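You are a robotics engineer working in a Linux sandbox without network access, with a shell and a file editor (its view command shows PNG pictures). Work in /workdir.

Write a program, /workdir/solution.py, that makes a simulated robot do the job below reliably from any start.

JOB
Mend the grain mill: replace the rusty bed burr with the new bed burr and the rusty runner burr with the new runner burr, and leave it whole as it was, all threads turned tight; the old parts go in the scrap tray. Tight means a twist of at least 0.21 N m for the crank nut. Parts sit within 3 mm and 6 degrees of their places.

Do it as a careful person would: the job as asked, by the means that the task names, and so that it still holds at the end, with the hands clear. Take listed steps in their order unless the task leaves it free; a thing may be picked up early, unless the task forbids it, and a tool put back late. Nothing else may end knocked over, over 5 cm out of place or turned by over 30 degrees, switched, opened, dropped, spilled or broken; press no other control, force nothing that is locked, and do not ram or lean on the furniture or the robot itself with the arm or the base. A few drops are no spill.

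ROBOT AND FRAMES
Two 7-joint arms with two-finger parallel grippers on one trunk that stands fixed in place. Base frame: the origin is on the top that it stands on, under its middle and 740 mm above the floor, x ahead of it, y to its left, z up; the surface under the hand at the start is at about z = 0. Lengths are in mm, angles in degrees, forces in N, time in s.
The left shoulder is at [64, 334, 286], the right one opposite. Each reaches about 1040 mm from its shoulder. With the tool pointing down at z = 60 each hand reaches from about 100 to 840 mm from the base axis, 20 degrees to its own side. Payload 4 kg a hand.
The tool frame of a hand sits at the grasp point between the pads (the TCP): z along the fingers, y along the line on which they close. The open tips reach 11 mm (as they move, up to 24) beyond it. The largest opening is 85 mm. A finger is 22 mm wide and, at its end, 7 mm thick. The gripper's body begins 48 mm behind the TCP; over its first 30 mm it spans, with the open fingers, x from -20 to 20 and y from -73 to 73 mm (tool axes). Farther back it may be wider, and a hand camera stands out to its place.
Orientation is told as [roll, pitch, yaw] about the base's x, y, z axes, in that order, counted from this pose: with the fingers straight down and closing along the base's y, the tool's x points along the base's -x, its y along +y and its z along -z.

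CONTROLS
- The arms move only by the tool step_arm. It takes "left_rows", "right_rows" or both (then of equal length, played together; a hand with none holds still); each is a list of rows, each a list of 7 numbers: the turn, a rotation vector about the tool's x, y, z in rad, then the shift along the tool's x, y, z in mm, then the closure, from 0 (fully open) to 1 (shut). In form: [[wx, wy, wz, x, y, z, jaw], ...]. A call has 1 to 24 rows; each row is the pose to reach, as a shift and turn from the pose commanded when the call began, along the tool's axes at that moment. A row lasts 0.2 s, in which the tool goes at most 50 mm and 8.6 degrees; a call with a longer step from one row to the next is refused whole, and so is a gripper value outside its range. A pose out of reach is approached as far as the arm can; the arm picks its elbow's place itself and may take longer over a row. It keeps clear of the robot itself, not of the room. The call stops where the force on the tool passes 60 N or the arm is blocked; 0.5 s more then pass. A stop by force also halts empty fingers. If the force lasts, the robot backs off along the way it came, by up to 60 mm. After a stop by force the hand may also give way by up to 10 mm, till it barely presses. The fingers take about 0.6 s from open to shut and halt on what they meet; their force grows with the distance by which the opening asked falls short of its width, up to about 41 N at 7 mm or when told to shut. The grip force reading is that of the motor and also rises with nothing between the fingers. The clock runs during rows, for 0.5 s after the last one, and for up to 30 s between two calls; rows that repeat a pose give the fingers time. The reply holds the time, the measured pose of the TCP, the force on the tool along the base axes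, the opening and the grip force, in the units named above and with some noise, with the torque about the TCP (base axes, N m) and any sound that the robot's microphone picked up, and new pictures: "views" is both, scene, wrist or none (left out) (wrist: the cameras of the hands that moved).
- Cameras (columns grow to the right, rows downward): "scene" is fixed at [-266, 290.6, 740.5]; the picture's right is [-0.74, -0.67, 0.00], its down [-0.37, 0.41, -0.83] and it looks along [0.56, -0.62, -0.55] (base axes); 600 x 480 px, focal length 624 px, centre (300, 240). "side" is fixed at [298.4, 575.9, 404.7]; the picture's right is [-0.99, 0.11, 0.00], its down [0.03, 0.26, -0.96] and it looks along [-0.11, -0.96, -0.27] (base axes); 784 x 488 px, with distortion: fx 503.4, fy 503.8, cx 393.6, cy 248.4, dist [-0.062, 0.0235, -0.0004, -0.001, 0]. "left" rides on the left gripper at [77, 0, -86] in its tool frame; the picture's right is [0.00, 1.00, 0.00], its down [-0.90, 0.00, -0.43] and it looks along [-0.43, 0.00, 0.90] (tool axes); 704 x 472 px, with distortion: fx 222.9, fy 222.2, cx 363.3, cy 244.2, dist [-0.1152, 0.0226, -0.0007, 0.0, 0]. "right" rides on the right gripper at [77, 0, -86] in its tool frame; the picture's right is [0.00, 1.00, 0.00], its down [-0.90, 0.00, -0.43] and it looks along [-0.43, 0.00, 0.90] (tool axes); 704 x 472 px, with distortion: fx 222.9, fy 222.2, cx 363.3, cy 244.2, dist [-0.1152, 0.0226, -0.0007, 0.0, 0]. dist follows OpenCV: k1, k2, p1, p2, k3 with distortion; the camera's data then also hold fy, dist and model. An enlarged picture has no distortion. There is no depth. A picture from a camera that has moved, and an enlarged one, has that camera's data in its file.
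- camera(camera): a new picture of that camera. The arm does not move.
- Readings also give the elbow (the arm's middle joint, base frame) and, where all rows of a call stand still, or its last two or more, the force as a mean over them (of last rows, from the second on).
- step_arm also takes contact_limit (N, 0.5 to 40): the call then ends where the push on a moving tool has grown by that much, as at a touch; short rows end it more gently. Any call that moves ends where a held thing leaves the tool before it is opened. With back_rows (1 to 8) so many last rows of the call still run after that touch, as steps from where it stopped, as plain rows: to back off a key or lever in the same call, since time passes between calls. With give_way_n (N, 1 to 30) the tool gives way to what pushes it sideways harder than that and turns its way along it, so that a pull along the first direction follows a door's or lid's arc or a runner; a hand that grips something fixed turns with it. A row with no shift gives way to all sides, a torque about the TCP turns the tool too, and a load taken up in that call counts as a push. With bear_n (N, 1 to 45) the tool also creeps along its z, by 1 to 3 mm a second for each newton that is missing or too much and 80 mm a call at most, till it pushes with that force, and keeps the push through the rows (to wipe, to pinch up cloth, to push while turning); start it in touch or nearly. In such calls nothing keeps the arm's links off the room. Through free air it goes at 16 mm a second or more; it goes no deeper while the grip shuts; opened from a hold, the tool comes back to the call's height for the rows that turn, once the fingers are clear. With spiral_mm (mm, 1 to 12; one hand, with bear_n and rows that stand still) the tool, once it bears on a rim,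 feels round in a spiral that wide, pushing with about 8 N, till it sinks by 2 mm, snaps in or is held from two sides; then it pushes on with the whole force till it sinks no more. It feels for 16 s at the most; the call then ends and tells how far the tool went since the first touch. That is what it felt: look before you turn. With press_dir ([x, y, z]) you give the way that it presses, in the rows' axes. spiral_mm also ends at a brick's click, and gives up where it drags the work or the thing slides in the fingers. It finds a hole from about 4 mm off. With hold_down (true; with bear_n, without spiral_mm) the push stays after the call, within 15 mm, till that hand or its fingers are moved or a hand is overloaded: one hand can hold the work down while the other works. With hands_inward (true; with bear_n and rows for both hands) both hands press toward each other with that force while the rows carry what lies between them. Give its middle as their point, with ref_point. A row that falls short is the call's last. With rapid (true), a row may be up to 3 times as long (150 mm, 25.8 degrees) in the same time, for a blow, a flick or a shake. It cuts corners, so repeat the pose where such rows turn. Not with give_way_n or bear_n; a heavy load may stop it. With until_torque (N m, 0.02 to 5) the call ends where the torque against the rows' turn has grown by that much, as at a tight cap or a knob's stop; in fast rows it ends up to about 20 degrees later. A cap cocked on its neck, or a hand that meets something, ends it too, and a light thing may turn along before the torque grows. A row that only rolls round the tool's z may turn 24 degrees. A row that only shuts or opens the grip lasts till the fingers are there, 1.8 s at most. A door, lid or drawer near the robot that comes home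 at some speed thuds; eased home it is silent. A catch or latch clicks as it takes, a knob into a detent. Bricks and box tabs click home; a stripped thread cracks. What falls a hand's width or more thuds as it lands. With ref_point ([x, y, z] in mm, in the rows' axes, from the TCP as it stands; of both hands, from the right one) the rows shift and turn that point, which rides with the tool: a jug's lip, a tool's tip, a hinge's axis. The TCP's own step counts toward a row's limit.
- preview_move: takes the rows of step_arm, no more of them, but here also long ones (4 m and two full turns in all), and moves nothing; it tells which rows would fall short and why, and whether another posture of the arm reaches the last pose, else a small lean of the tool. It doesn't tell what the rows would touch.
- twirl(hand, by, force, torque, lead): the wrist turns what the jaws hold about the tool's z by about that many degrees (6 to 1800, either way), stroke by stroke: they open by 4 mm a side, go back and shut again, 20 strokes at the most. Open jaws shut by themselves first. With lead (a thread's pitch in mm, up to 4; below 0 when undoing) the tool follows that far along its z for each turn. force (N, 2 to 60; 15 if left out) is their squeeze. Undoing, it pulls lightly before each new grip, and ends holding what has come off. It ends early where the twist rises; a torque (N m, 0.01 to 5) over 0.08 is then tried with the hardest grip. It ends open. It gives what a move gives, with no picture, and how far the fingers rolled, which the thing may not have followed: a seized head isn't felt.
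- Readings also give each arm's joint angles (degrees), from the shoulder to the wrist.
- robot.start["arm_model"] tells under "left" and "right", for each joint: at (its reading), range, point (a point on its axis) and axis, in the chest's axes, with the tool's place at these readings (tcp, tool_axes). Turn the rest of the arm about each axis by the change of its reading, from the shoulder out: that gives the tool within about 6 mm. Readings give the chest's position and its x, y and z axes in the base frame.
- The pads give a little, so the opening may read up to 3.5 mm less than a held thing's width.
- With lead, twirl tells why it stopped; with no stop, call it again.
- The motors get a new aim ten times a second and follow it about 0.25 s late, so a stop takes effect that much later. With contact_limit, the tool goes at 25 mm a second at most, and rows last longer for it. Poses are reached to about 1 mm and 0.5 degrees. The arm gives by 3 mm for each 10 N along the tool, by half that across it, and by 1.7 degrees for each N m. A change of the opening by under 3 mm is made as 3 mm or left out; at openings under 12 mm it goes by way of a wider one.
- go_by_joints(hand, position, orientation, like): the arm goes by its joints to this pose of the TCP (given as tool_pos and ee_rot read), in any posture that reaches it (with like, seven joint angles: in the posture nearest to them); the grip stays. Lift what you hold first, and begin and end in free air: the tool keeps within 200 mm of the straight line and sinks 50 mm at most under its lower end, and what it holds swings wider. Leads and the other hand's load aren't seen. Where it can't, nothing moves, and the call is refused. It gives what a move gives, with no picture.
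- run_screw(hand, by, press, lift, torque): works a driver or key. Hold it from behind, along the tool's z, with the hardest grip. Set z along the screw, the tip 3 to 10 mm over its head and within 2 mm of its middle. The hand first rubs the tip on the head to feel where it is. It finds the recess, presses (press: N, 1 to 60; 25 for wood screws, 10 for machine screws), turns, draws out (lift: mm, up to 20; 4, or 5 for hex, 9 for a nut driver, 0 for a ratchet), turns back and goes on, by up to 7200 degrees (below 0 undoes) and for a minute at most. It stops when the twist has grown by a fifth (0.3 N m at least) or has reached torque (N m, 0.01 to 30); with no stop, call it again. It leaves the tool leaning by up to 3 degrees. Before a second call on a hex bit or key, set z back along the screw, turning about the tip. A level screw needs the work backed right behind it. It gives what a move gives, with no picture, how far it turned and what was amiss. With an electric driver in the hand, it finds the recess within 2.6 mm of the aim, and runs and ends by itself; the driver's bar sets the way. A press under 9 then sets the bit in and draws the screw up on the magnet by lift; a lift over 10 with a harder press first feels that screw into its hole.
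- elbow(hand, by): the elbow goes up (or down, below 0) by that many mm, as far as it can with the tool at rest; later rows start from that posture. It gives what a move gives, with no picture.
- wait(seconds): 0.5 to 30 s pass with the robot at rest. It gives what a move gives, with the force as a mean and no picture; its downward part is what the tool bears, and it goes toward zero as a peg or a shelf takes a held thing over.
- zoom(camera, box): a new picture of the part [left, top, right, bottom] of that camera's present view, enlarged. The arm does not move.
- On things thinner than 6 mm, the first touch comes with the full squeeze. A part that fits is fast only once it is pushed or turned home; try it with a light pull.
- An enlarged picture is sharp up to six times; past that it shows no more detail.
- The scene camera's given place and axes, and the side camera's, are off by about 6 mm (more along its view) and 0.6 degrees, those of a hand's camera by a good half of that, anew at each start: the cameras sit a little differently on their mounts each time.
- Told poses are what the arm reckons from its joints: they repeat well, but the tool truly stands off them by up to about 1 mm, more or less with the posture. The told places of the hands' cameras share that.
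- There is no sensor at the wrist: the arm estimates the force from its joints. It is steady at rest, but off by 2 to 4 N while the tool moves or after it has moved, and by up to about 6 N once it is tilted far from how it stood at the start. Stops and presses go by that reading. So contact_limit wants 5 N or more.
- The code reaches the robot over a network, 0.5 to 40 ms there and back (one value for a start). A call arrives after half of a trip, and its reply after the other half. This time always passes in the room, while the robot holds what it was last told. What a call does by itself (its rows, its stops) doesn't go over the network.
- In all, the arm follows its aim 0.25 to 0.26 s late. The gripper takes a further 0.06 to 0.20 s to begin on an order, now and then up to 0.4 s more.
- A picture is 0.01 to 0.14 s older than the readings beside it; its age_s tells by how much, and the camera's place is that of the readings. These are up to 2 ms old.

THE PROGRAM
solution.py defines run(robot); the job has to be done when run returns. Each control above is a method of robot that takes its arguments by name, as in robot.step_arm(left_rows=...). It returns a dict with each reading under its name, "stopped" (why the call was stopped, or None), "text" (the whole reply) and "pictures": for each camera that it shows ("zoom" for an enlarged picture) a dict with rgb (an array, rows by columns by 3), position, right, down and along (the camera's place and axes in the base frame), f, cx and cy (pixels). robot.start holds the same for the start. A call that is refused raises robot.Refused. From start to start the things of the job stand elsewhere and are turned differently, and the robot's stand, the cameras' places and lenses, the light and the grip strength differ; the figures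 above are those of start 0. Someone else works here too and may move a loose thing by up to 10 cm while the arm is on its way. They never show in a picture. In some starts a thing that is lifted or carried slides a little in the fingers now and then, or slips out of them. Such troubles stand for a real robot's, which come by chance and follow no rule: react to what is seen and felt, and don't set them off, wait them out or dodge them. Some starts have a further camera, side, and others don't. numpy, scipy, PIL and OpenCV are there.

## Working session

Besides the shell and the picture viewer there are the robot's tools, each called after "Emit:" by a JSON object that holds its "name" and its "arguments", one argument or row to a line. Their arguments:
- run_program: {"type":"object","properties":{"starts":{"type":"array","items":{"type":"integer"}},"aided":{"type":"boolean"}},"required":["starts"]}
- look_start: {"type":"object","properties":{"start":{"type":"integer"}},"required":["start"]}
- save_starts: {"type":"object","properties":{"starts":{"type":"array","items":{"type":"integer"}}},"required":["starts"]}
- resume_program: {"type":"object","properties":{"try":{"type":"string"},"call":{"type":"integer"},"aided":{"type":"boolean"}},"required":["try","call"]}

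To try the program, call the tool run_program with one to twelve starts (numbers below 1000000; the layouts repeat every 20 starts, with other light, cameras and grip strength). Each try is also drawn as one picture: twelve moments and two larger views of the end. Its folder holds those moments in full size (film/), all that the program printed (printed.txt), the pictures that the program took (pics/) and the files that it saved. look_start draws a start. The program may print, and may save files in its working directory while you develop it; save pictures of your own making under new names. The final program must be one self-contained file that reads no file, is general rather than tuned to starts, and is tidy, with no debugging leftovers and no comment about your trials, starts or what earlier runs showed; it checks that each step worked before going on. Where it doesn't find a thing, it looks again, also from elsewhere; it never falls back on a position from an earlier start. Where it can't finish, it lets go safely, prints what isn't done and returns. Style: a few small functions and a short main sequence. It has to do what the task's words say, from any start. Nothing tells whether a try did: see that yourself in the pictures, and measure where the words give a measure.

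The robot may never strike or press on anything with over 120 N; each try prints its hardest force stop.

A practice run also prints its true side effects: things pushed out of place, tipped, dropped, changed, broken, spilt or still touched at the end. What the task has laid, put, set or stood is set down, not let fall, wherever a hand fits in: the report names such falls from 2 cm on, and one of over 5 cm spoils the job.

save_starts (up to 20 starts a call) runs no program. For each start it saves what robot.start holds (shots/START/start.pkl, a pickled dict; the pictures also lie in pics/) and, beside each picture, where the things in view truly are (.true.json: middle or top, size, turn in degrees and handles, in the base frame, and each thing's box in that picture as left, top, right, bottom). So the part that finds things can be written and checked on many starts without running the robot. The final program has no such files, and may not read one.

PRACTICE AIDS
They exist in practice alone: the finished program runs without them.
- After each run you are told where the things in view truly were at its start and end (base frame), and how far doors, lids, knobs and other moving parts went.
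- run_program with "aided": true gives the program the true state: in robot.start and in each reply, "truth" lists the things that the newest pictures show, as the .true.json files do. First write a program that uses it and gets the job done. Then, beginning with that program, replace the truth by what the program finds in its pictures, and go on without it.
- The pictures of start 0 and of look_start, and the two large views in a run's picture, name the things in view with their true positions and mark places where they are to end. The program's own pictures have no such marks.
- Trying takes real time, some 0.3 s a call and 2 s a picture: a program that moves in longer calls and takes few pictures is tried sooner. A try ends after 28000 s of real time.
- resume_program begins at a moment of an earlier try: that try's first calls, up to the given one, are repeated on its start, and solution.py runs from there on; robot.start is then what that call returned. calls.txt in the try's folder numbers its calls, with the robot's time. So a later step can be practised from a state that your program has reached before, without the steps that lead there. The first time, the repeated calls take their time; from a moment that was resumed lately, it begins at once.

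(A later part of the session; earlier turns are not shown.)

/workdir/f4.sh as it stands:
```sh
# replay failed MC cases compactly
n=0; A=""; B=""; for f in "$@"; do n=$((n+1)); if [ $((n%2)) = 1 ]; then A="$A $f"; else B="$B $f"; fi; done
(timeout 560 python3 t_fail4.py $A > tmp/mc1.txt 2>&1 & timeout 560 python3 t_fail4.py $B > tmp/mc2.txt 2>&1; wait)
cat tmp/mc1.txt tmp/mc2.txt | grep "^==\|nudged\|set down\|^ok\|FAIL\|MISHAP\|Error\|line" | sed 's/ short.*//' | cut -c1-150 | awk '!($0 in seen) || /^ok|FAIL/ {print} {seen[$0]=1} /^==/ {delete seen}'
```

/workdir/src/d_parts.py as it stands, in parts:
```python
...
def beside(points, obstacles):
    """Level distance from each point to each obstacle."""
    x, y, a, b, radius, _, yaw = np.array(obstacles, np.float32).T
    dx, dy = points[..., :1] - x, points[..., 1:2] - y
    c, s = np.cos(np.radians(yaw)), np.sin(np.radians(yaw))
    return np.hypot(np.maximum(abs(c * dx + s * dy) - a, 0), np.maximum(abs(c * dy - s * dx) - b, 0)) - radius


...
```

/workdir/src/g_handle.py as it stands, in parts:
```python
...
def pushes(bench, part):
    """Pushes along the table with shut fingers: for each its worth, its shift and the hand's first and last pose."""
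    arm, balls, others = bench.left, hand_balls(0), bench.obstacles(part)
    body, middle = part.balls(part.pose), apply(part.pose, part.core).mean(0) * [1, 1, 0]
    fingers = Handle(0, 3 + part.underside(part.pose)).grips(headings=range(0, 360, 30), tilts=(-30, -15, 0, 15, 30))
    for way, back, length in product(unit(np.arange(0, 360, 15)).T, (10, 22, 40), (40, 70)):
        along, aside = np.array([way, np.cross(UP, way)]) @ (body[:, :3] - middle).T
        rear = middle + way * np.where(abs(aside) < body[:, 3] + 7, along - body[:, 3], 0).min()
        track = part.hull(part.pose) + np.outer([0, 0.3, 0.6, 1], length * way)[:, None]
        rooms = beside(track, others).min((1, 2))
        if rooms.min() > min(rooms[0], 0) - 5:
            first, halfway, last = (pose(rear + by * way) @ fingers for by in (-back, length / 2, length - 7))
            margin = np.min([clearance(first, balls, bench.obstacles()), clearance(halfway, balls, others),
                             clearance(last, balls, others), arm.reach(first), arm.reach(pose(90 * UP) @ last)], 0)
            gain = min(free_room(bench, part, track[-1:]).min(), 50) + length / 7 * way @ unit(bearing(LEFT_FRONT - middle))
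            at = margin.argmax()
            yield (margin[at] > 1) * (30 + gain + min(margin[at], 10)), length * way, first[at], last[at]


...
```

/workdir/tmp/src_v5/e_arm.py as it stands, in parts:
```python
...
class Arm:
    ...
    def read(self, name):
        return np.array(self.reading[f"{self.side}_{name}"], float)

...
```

View /workdir/tmp/a.png

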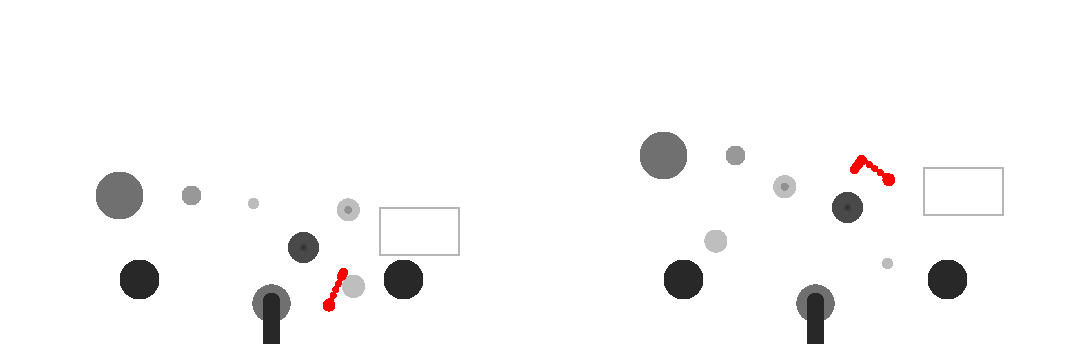

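```bash
cd /workdir; python3 - <<'EOF'
s=open('src/d_parts.py').read()
old="    return np.hypot(np.maximum(abs(c * dx + s * dy) - a, 0), np.maximum(abs(c * dy - s * dx) - b, 0)) - radius\n"
new="""    u, v = abs(c * dx + s * dy) - a, abs(c * dy - s * dx) - b
    return np.where(np.minimum(u, v) > 0, np.hypot(u, v), np.maximum(u, v)) - radius
"""
assert old in s; s=s.replace(old,new).replace('"""Level distance from each point to each obstacle."""','"""Level distance from each point to each obstacle, below 0 inside it."""'); open('src/d_parts.py','w').write(s)
EOF
python3 build.py dev; sh f4.sh fail_crank163_12_0.pkl fail_crank82_11_2.pkl fail_hopper103_11_2.pkl fail_nut90_11_3.pkl fail_bed180_11_0.pkl fail_crank163_12_4.pkl fail_nut180_11_0.pkl fail_crank82_12_4.pkl
```

```text
1736 lines
== fail_crank163_12_0.pkl 6 (-5.7 -142.8 15.7 y-23.7 l163.7) mill [140. -80.]
nudged by [ 39. -10.   0.] from (-5.7 -142.8 15.7 y-23.7 l163.7)
MISHAP the crank had to be pushed clear
MISHAP the crank is out of reach
FAIL it keeps going wrong
== fail_hopper103_11_2.pkl 9 (128.4 -59.8 43.0 y-81.3 l101.2) mill [240. -80.]
MISHAP the hopper is out of reach
FAIL it keeps going wrong
== fail_bed180_11_0.pkl 4 (72.0 -78.1 12.0 y-153.0 l180.0) mill [ 190. -130.]
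nudged by [-49. -49.   0.] from (72.0 -78.1 12.0 y-153.0 l180.0)
MISHAP the new bed burr had to be pushed clear
set down at (552.1 300.6 29.0 y160.0 l90.0)
set down at (575.0 145.0 0.0 y160.0 l0.0)
ok
== fail_nut180_11_0.pkl 10 (127.1 -249.0 15.0 y88.7 l180.0) mill [ 240. -180.]
set down at (125.0 -455.0 15.0 y8.7 l180.0)
set down at (193.9 -12.3 14.7 y-40.0 l90.0)
set down at (625.0 220.0 -0.0 y120.0 l0.0)
ok
== fail_crank82_11_2.pkl 9 (313.9 -187.0 14.8 y54.3 l81.5) mill [240. -80.]
MISHAP the crank is out of reach
FAIL it keeps going wrong
== fail_nut90_11_3.pkl 10 (261.2 -85.4 14.7 y36.5 l90.0) mill [ 240. -180.]
nudged by [-68.  18.   0.] from (261.2 -85.4 14.7 y36.5 l90.0)
MISHAP the crank nut had to be pushed clear
set down at (117.3 140.8 14.6 y-63.5 l90.0)
set down at (375.0 -180.0 0.0 y60.0 l0.0)
ok
== fail_crank163_12_4.pkl 10 (343.4 -285.1 15.7 y-174.9 l163.7) mill [ 240. -180.]
nudged by [-28. -28.   0.] from (343.4 -285.1 15.7 y-174.9 l163.7)
MISHAP the crank had to be pushed clear
set down at (578.4 361.0 15.0 y-41.5 l90.0)
set down at (509.5 245.0 0.0 y0.0 l0.0)
ok
== fail_crank82_12_4.pkl 8 (285.8 125.6 14.8 y110.4 l81.5) mill [140. -30.]
nudged by [-68. -18.   0.] from (285.8 125.6 14.8 y110.4 l81.5)
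MISHAP the crank had to be pushed clear
set down at (456.7 500.1 15.0 y11.0 l90.0)
set down at (459.5 195.0 -0.0 y0.0 l0.0)
ok
```

```bash
cd /workdir; sed -i 's/if rooms.min() > min(rooms\[0\], 0) - 5:/if rooms.min() > min(rooms[0], 0) - 15:      # it may have to slide along something/' src/g_handle.py; python3 build.py dev; sh f4.sh fail_crank163_12_0.pkl fail_crank82_11_2.pkl fail_hopper103_11_2.pkl fail_nut90_11_3.pkl
```

```text
1736 lines
== fail_crank163_12_0.pkl 6 (-5.7 -142.8 15.7 y-23.7 l163.7) mill [140. -80.]
nudged by [ 39. -10.   0.] from (-5.7 -142.8 15.7 y-23.7 l163.7)
MISHAP the crank had to be pushed clear
nudged by [-35.  20.   0.] from (32.9 -153.2 15.0 y-10.4 l90.0)
nudged by [ 35. -20.   0.] from (-1.7 -133.2 15.0 y-10.4 l90.0)
FAIL it keeps going wrong
== fail_hopper103_11_2.pkl 9 (128.4 -59.8 43.0 y-81.3 l101.2) mill [240. -80.]
nudged by [20. 35.  0.] from (128.4 -59.8 43.0 y-81.3 l101.2)
MISHAP the hopper had to be pushed clear
nudged by [ 0. 40.  0.] from (148.4 -25.1 43.0 y-81.3 l101.2)
set down at (636.1 243.0 43.0 y-101.3 l101.2)
set down at (600.0 245.0 0.0 y-20.0 l0.0)
ok
== fail_crank82_11_2.pkl 9 (313.9 -187.0 14.8 y54.3 l81.5) mill [240. -80.]
nudged by [10. 39.  0.] from (313.9 -187.0 14.8 y54.3 l81.5)
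MISHAP the crank had to be pushed clear
nudged by [ 0. 40.  0.] from (324.3 -148.4 15.0 y53.7 l90.0)
MISHAP the crank is out of reach
FAIL it keeps going wrong
== fail_nut90_11_3.pkl 10 (261.2 -85.4 14.7 y36.5 l90.0) mill [ 240. -180.]
nudged by [-68.  18.   0.] from (261.2 -85.4 14.7 y36.5 l90.0)
MISHAP the crank nut had to be pushed clear
set down at (117.3 140.8 14.6 y-63.5 l90.0)
set down at (375.0 -180.0 0.0 y60.0 l0.0)
ok
```

```bash
cd /workdir; cat tmp/h_drop.py
```

```text
LAYOUTS={0: [190.0, -180.0, 305.0, -182.0], 1: [290.0, -130.0, 157.0, 74.0], 2: [240.0, -180.0, 104.0, -111.0], 3: [340.0, 70.0, 152.0, 208.0], 4: [190.0, -130.0, 9.0, -130.0], 5: [190.0, -180.0, 214.0, -25.0], 6: [140.0, -80.0, 43.0, -205.0], 7: [240.0, -130.0, 209.0, 154.0], 8: [140.0, -30.0, 69.0, 142.0], 9: [240.0, -80.0, 156.0, 249.0], 10: [240.0, -180.0, 301.0, -46.0], 11: [340.0, 70.0, 163.0, 293.0], 12: [290.0, -130.0, 154.0, 90.0], 13: [190.0, -80.0, 106.0, 87.0], 14: [240.0, -30.0, 249.0, 198.0], 15: [240.0, -130.0, 238.0, 116.0], 16: [340.0, 70.0, 180.0, 225.0], 17: [240.0, -130.0, 207.0, 81.0], 18: [290.0, -130.0, 174.0, 11.0], 19: [340.0, -30.0, 282.0, 278.0]}
import random, traceback
TIME_LIMIT = 1000.0
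_F = dict(rows=None, armed=None); _rng = random.Random(0)
def TNAME(part): return {"hopper": "mill hopper", "crank": "mill crank"}.get(part.name, part.name)
_lift, _step, _search, _settled = lift_clear, Arm.step, search, settled
def lift_clear(bench, arm):
    if _F["armed"] is arm.part:
        where = arm.tool @ arm.hold
        _F["rows"] = _rng.randint(2, 12) + (int(max(TIP_Z - where[2, 3], 0) / 20) if bench.on_spindle(where) else 0); _F["armed"] = None
    _lift(bench, arm)
def step(self, rows, **options):
    if self.part and _F["rows"] is not None:
        n = _F["rows"]; _F["rows"] -= len(rows)
        if n < len(rows):
            _F["rows"] = None; rows = [list(r) for r in rows[:n + 3]]
            for r in rows[n:]: r[6] = max(1 - (self.width + 14) / 85, 0)
            LOG("DROP", self.part.name, "row", n)
    elif not self.part: _F["rows"] = None
    return _step(self, rows, **options)
Arm.step = step
def settled(bench, part, where):
    where = _settled(bench, part, where); t = _TRUTH.get(TNAME(part))
    if len(part.handles) == 2 and t and t["tilt"] > 150 and lean_of(where) < 30 and "rusty" not in part.name:
        LOG("FLIPPED by truth"); where = where @ part.handles[1].foot
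    return where
def off_truth(part):
    t = _TRUTH.get(TNAME(part))
    middle = apply(part.pose, np.array([41.0 * (part.name == "crank"), 0, part.height / 2]))
    lean = lean_of(part.pose); dl = abs(lean - t["tilt"])
    if len(part.handles) == 2: dl = min(dl, abs(180 - lean - t["tilt"]))
    return np.linalg.norm(middle - t["centre"]), dl
def search(bench, part):
    LOGPIC(bench.left, bench.left.robot.camera(camera="scene"))
    try: _search(bench, part)
    except Hopeless as e: LOG("SEARCH", e)
    t = _TRUTH.get(TNAME(part))
    if not part.missing and max(off_truth(part)) < 8:
        LOG("FOUND", part.name, "err %.1f lean err %.1f" % off_truth(part), t); return
    LOG("WRONG", part.name, part.missing, P(part.pose), t)
    if t["centre"][2] > -20:
        part.missing = True; c = np.array(t["centre"], float)
        if part.name == "crank": c -= 41 * unit(t["yaw"])
        examine(bench, part, c + [_rng.uniform(-6, 6) for _ in range(3)])
        if not part.missing and max(off_truth(part)) < 8:
            LOG("FOUND with help", part.name, "err %.1f lean err %.1f" % off_truth(part)); return
    part.missing = True; bench.others.append((*t["centre"][:2], 0, 0, 60, t["centre"][2] + 45, 0))
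    raise Hopeless("lost " + part.name)
def tumble(bench, part):
    if getattr(part, "tumbled", False): return take_off(bench, part)
    arm = bench.left; handle = part.handles[2 if part is bench.crank else 0]
    if not take(bench, arm, part, handle, (45, 54), free_places(bench, arm, part, UPRIGHT, 3)):
        fetch(bench, part); raise Failed("fetched first")
    spot = free_spots(bench, arm, part, 70)[0]; az, r = arm.polar(pose(spot))[:2]
    tilt = -65 if len(part.handles) == 2 else _rng.choice([-30, -50, -65])
    tools = np.array([arm.from_polar(az, r, 170, turn, tilt) for turn in range(-100, 101, 10)])
    tool = tools[np.minimum(arm.reach(tools), clearance(pose(-60 * UP) @ tools, hand_balls(85), bench.obstacles(part))).argmax()]
    travel(bench, arm, tool)
    b = hand_balls(85); low = (apply(arm.tool, b[:, :3])[:, 2] - b[:, 3]).min()
    arm.rise(-min(part.underside(arm.tool @ arm.hold) - 25, low - 15))
    part.tumbled = True; LOG("TUMBLE", part.name, P(arm.tool @ arm.hold)); arm.opening = 85.0; arm.grip(85)
def near_by(bench, part):
    fetch(bench, part)
def run(robot):
    b = bench = Bench(Arm(robot, "left"), Arm(robot, "right"))
    persist(bench, survey)
    me = np.r_[b.mill[:2, 3], b.new_bed.pose[:2, 3]]; K = min(LAYOUTS, key=lambda k: np.linalg.norm(me - LAYOUTS[k])); _rng.seed(K); LOG("LAYOUT", K)
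    job = [(take_off, b.nut), (take_off, b.crank), (take_off, b.hopper), (scrap, b.old_runner), (scrap, b.old_bed),
           (mount, b.new_bed), (mount, b.new_runner), (mount, b.hopper), (mount, b.crank), (fasten, b.nut)]
    T = lambda p: (tumble, p); O = lambda p: (take_off, p)
    steps = {6: [(near_by, b.new_bed), T(b.new_bed), T(b.new_runner), O(b.nut), T(b.nut)],
             8: [(near_by, b.new_bed), T(b.new_runner), O(b.nut), T(b.nut), T(b.new_bed)],
             11: [(near_by, b.new_bed), T(b.new_bed), O(b.nut), O(b.crank), T(b.crank), T(b.nut)],
             1: [T(b.new_runner), O(b.nut), O(b.crank), O(b.hopper), T(b.hopper), T(b.crank)],
             15: [O(b.nut), T(b.nut), O(b.crank), T(b.crank), O(b.hopper), T(b.hopper)]}.get(K, job)
    drops = {3: (0, 1, 2, 3, 4), 4: (5, 6, 7), 5: (1, 3, 5, 7), 9: (2, 4, 6, 8), 12: (7, 8, 9), 17: (0, 1, 2, 3, 4), 19: (5, 6, 8, 9)}.get(K, ())
    for k, (action, part) in enumerate(steps):
        STAGE(bench, action, part); _F["armed"] = part if k in drops else None
        try:
            persist(bench, action, part); print("ok", action.__name__, part.name, bench.left.reading["t"])
        except (Hopeless, robot.Refused) as e:
            print("FAILED", action.__name__, part.name, e); LOG("FAILED", action.__name__, part.name, e)
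            give_up(bench); t = _TRUTH.get(TNAME(part)) or dict(centre=part.pose[:3, 3])
            if "time" in str(e) or action in (mount, fasten) or np.hypot(*(t["centre"][:2] - b.mill[:2, 3])) < 50: break
        except Exception:
            print(traceback.format_exc()); LOG(traceback.format_exc()); break
        bench.left.refused.clear()
    EXTRA(bench.left)
```

```bash
cd /workdir && ls && wc -l src/*.py solution.py
```

```text
build.py
calib_test.py
dims.py
ex1.py
ex2.py
ex3.py
ex4.py
ex5.py
ex6.py
f4.sh
lg.py
lgs.sh
lib0.py
lib1.py
mcsum.sh
mockall.sh
mont.py
pics
runs
shots
solution.py
src
start0
stats.py
summ.py
t_cast.py
t_cast2.py
t_cast3.py
t_cast4.py
t_coarse.py
t_dims.py
t_elist.py
t_exam.py
t_face.py
t_fail.py
t_fail2.py
t_fail3.py
t_fail4.py
t_feat.py
t_feat2.py
t_fit.py
t_free.py
t_hold.py
t_mc.py
t_mock.py
t_mockdrop.py
t_moved.py
t_pl2.py
t_plot.py
t_sight.py
t_slide.py
t_survey.py
t_tmp.py
t_tmp2.py
t_tray.py
t_w.py
tl.py
tmp
viz.py
    88 src/a_base.py
    48 src/a_dev.py
    95 src/b_vision.py
   181 src/c_fit.py
   191 src/d_parts.py
   153 src/e_arm.py
   270 src/f_bench.py
   475 src/g_handle.py
   222 src/h_job.py
  1736 solution.py
  3459 total
```

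```bash
cd /workdir && cat src/a_base.py src/a_dev.py src/b_vision.py
```

```text
"""Mend the grain mill: swap both rusty burrs for the new ones and put it together again.

Lengths are in mm and angles in degrees, in the base frame. A pose is a 4 x 4 matrix. A part's
frame lies at the middle of its underside. A hand's heading is the way that its camera stands
out, and its tilt is how far the fingers point that way.
"""
from dataclasses import dataclass, field
from functools import cached_property, partial
from itertools import product

import cv2
import numpy as np
from scipy.optimize import least_squares
from scipy.spatial import ConvexHull
from scipy.spatial.transform import Rotation

UP = np.array([0.0, 0.0, 1.0])
TIP_Z = 189.0      # top of the spindle
PLATE_Z = 81.0     # top of the mill's box
CELL = 2.5         # of the table maps
GRID_X, GRID_Y = np.meshgrid(np.arange(-100, 760, CELL), np.arange(-680, 680, CELL))


class Failed(Exception):
    """A step went wrong; it may work when it is started anew."""


class Hopeless(Exception):
    """The job cannot be finished."""


# ---------------------------------------------------------------- geometry

def wrap(angle, period=360):
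    return (angle + period / 2) % period - period / 2


def unit(heading):
    return np.array([np.cos(np.radians(heading)), np.sin(np.radians(heading)), 0.0 * heading])


def bearing(vector):
    return np.degrees(np.arctan2(vector[1], vector[0]))


def pose(position, yaw=0.0, pitch=0.0, roll=0.0):
    matrix = np.eye(4)
    matrix[:3, :3] = Rotation.from_euler("xyz", [roll, pitch, yaw], degrees=True).as_matrix()
    matrix[:3, 3] = position
    return matrix


def tool_pose(position, heading, tilt=0.0, roll=0.0):
    return pose(position, heading + 180, tilt, roll) @ np.diag([-1.0, 1.0, -1.0, 1.0])


def tool_angles(tool):
    """Heading, tilt and roll of a tool pose."""
    roll, tilt, yaw = Rotation.from_matrix(tool[:3, :3] * [-1, 1, -1]).as_euler("xyz", degrees=True)
    return yaw + 180, tilt, roll


def shifted(matrix, by):
    return pose(by) @ matrix


def apply(matrix, points):
    return points @ matrix[:3, :3].T + matrix[:3, 3]


def yaw_of(matrix):
    return bearing(matrix[:3, 0])


def lean_of(matrix):
    return np.degrees(np.arccos(np.clip(matrix[2, 2], -1, 1)))


def likeness(tools, tool):
    """1 for the same pose, and little once it is 50 mm or 25 degrees away."""
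    cosine = (np.einsum("...ij,ij->...", tools[..., :3, :3], tool[:3, :3]) - 1) / 2
    return np.exp(-((tools - tool)[..., :3, 3] ** 2).sum(-1) / 35 ** 2 - 20 * (1 - cosine))


def gap(a, b):
    """Level distance between two poses."""
    return np.linalg.norm(a[:2, 3] - b[:2, 3])

import time, pickle
_T0 = time.time(); _LOG = open("log.txt", "w"); _TRUTH = {}; _N = [0, 0]; _LAST = [None]; _FREE = []
def LOG(*a): print(*a, file=_LOG, flush=True)
def P(m): return "(%.1f %.1f %.1f y%.1f l%.1f)" % (*m[:3, 3], yaw_of(m), lean_of(m))
def LOGCALL(arm, control, a):
    r = arm.reading; g = lambda k: r[arm.side + "_" + k]; _N[0] += 1
    opt = " ".join(f"{k}={v}" for k, v in a.items() if k in ("contact_limit", "bear_n", "spiral_mm", "until_torque", "give_way_n"))
    ex = " | ".join(l for l in r["text"].split("\n") if not l.startswith(("left_", "right_", "chest", "t:", "left joints", "right joints", "stopped")))
    n = len(a.get(arm.side + "_rows", []))
    LOG("  #%d [%d] t%.1f" % (_N[0], time.time() - _T0, r["t"]), arm.side[0], control[:5], n, opt, "p", g("tool_pos"), "r", g("ee_rot"), "F", g("contact_force"), "Tz", g("wrist_torque")[2], "w", g("grip_width"), "gf", g("finger_force"), "q", [int(v) for v in g("joint angles")], (r["stopped"] or "")[:90], ex[:300])
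def LOGPIC(arm, r):
    _N[0] += 1; _LAST[0] = r.get("truth")
    for t in r.get("truth") or []:
        if t and "centre" in t: _TRUTH[t["name"]] = t
def TRUE(part):
    t = _TRUTH.get({"hopper": "mill hopper", "crank": "mill crank"}.get(part.name, part.name), None)
    if not t: return ""
    c = np.array(t["centre"], float) - [0, 0, part.height / 2]
    if part.name == "crank": c -= 41 * unit(t["yaw"])
    return "TRUE (%.1f %.1f %.1f y%.0f l%.0f)" % (*c, t["yaw"], t["tilt"])
def SAVE(n, a): cv2.imwrite(n, a.astype(np.uint8) * 255)
def OVER(view, outline, where, text, guess, arm):
    pickle.dump(dict(picture={k: v for k, v in view.picture.items() if k != "rgb"}, mount=arm.mount, guess=guess, found=where, text=text, tool=arm.tool, hold=arm.hold if arm.part else None, truth=_LAST[0]), open("s%03d.pkl" % _N[0], "wb"))
    im = U8(view.picture)["rgb"][:, :, ::-1].copy(); _N[1] += 1
    for u in view.project(apply(where, outline[:, :3])): cv2.circle(im, tuple(int(x) for x in np.round(np.clip(u, -99, 9999) * 16)), 20, (255, 255, 0), -1, cv2.LINE_AA, 4)
    cv2.putText(im, "#%d %s" % (_N[0], text), (5, im.shape[0] - 10), 0, 0.8, (255, 255, 255), 2)
    cv2.imwrite("o%03d.jpg" % _N[0], im)
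    LOG("      pic #%d" % _N[0], "mount", np.round(view.position - view.picture["position"], 2).tolist())
def EXTRA(arm):
    for cam in (arm.side, "scene"):
        r = arm.robot.camera(camera=cam); LOGPIC(arm, r)
    LOG("EXTRA #%d" % _N[0], [(n, t["centre"], t["yaw"], t["tilt"]) for n, t in _TRUTH.items() if n.split()[0] in ("mill", "new", "rusty", "crank")])
def STAGE(bench, action, part):
    LOG("=====", action.__name__, part.name, "after call", _N[0], "t", bench.left.reading["t"])
    state = dict(mill=bench.mill, tray=bench.tray, bare=bench.bare, others=bench.others, mount=bench.left.mount, parts=[(p.pose, p.yaw) for p in bench.parts])
    pickle.dump(state, open("state_%s_%s.pkl" % (action.__name__, part.name.replace(" ", "_")), "wb"))
def EXAMINED(bench, part, point, floor, views, score, found):
    LOG("examined", part.name, "%.2f" % score, np.round(point), P(found) if views else None, "middle", np.round(apply(found, part.height / 2 * UP)) if views else None, _TRUTH.get({"hopper": "mill hopper", "crank": "mill crank"}.get(part.name, part.name)))
    pickle.dump(dict(pictures=[U8(v.picture) for v in views], mount=bench.left.mount, point=point, floor=floor, name=part.name, found=found, score=score, truth=dict(_TRUTH), mill=bench.mill), open("e%03d.pkl" % _N[0], "wb"))
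    ims = []
    for v in views:
        im = U8(v.picture)["rgb"][:, :, ::-1].copy()
        for u in v.project(apply(found, part.outline[:, :3])): cv2.circle(im, tuple(int(x) for x in np.round(np.clip(u, -99, 9999) * 16)), 24, (255, 255, 0), -1, cv2.LINE_AA, 4)
        ims.append(cv2.resize(im, (int(im.shape[1] * 400 / im.shape[0]), 400), interpolation=cv2.INTER_AREA))
    if ims: cv2.imwrite("e%03d.jpg" % _N[0], cv2.putText(np.hstack(ims), "#%d %s %.2f" % (_N[0], part.name, score), (5, 390), 0, 0.8, (255, 255, 255), 2))
def SEARCHED(bench, part, view):
    pickle.dump(dict(picture=U8(view.picture), mount=bench.left.mount, name=part.name, truth=dict(_TRUTH), mill=bench.mill, others=bench.others, tray=bench.tray, parts=[(p.pose, p.missing) for p in bench.parts]), open("w%03d.pkl" % _N[0], "wb"))
def U8(p): return {**p, "rgb": np.clip(p["rgb"] + .5, 0, 255).astype(np.uint8)}
# ---------------------------------------------------------------- pictures

def ramp(value, low, high):
    return np.clip((value - low) / (high - low), 0, 1)


def tint_of(picture):
    """A camera's colour cast: half of how far off the table's wood looks, since its sheen varies too."""
    pixels = np.log(picture["rgb"].reshape(-1, 3) + 6.0)
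    warm = pixels[(pixels[:, 0] - pixels[:, 2] > 0.4) & (pixels[:, 0] > 4)]
    cast = np.median(warm - warm[:, 1:2], 0) - [0.36, 0, -0.48] if len(warm) > len(pixels) / 10 else np.zeros(3)
    return np.exp(np.clip(cast - cast.mean(), -0.2, 0.2) / 2)


def colour_maps(rgb):
    """How much each pixel looks like each material, from 0 to 1."""
    red, green, blue = np.log(rgb + 6).transpose(2, 0, 1)
    u, v, light = red - green, green - blue, rgb.max(2)
    grey = ramp(u + v, 0.45, 0.3) * ramp(u, -0.25, -0.15)
    wood = ramp(u + v, 0.3, 0.45) * ramp(u, 0.66, 0.56) * ramp(v / np.maximum(u, 0.01), 0.7, 0.9)
    wood *= ramp(v / np.maximum(u, 0.01), 3.4, 2.8) * ramp(light, 20, 35)
    return {"wood": wood, "steel": grey * ramp(light, 25, 45), "paper": grey * ramp(light, 110, 150),
            "green": ramp(u, -0.12, -0.25), "black": ramp(light, 60, 35),
            "brass": ramp(v, 0.7, 0.9) * ramp(v - u, 0, 0.15), "rust": ramp(u, 0.55, 0.7) * ramp(light, 40, 60)}


class View:
    """A picture with its camera; mount is that camera's error as a shift and a turn."""

    def __init__(self, picture, mount=np.zeros(6)):
        self.picture, self.rgb, self.colours = picture, picture["rgb"], None
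        axes = np.array([picture[key] for key in ("right", "down", "along")], float).T
        self.position = picture["position"] + axes @ mount[:3]
        self.axes = axes @ Rotation.from_rotvec(np.radians(mount[3:])).as_matrix()

    def project(self, points):
        local = (points - self.position) @ self.axes
        flat = local[..., :2] / np.maximum(local[..., 2:], 1e-3)
        if self.picture.get("dist") is not None:
            k1, k2 = self.picture["dist"][:2]
            r2 = np.minimum((flat ** 2).sum(-1, keepdims=True), 9)
            flat = flat * (1 + k1 * r2 + k2 * r2 ** 2)
        focal = [self.picture["f"], self.picture.get("fy", self.picture["f"])]
        return flat * focal + [self.picture["cx"], self.picture["cy"]]

    def scale(self, point):
        """Pixels to the mm at a point."""
        return self.picture["f"] / ((point - self.position) @ self.axes[:, 2])

    def sample(self, image, pixels):
        return cv2.remap(image, np.clip(pixels, -9, 9999).astype(np.float32), None, cv2.INTER_LINEAR)

    def shows(self, colour, points):
        """How much a 2-D array of points looks like a material."""
        self.colours = self.colours or colour_maps(self.rgb)
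        return self.sample(self.colours[colour], self.project(points))

    def plane(self, colour, z):
        return self.shows(colour, np.dstack([GRID_X, GRID_Y, np.full_like(GRID_X, z)]))


def ring(inner, outer):
    return lambda x, y: (np.hypot(x, y) >= inner) & (np.hypot(x, y) <= outer)


def strip(x0, x1, y0, y1):
    return lambda x, y: (x >= x0) & (x <= x1) & (abs(y) >= y0) & (abs(y) <= y1)


def match(views, marks, yaws=(0,), allowed=True, agree=1):
    """Best place on the table for marks (material, height, shape, weight): its score and pose.

    The score of a place is the mean over the `agree` views that show it best.
    """
    every = np.s_[::2, ::2] if len(yaws) * len(views) > 40 else np.s_[:, :]
    planes = [[view.plane(colour, z)[every].copy() for colour, z, _, _ in marks] for view in views]
    x, y = (grid[every] for grid in np.meshgrid(*[np.arange(-104, 105) * CELL] * 2))
    allowed, best = np.broadcast_to(allowed, GRID_X.shape)[every], (-np.inf, None)
    for yaw in yaws:
        c, s, _ = unit(yaw)
        masks = [shape(c * x + s * y, c * y - s * x) for _, _, shape, _ in marks]
        used = np.maximum(abs(x), abs(y)) <= np.maximum(abs(x), abs(y))[np.any(masks, 0)].max()
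        kernels = [mask[used].reshape(used.any(0).sum(), -1) * mark[3] / mask.sum() for mask, mark in zip(masks, marks)]
        scores = [sum(cv2.filter2D(plane, -1, kernel, borderType=cv2.BORDER_CONSTANT)
                      for plane, kernel in zip(maps, kernels)) for maps in planes]
        score = np.where(allowed, np.sort(scores, 0)[-agree:].mean(0), -1)
        at = np.unravel_index(score.argmax(), score.shape)
        if score[at] > best[0]:
            best = (float(score[at]), pose([GRID_X[every][at], GRID_Y[every][at], 0], yaw))
    return best


def around(place, radius):
    return np.hypot(GRID_X - place[0, 3], GRID_Y - place[1, 3]) < radius
```

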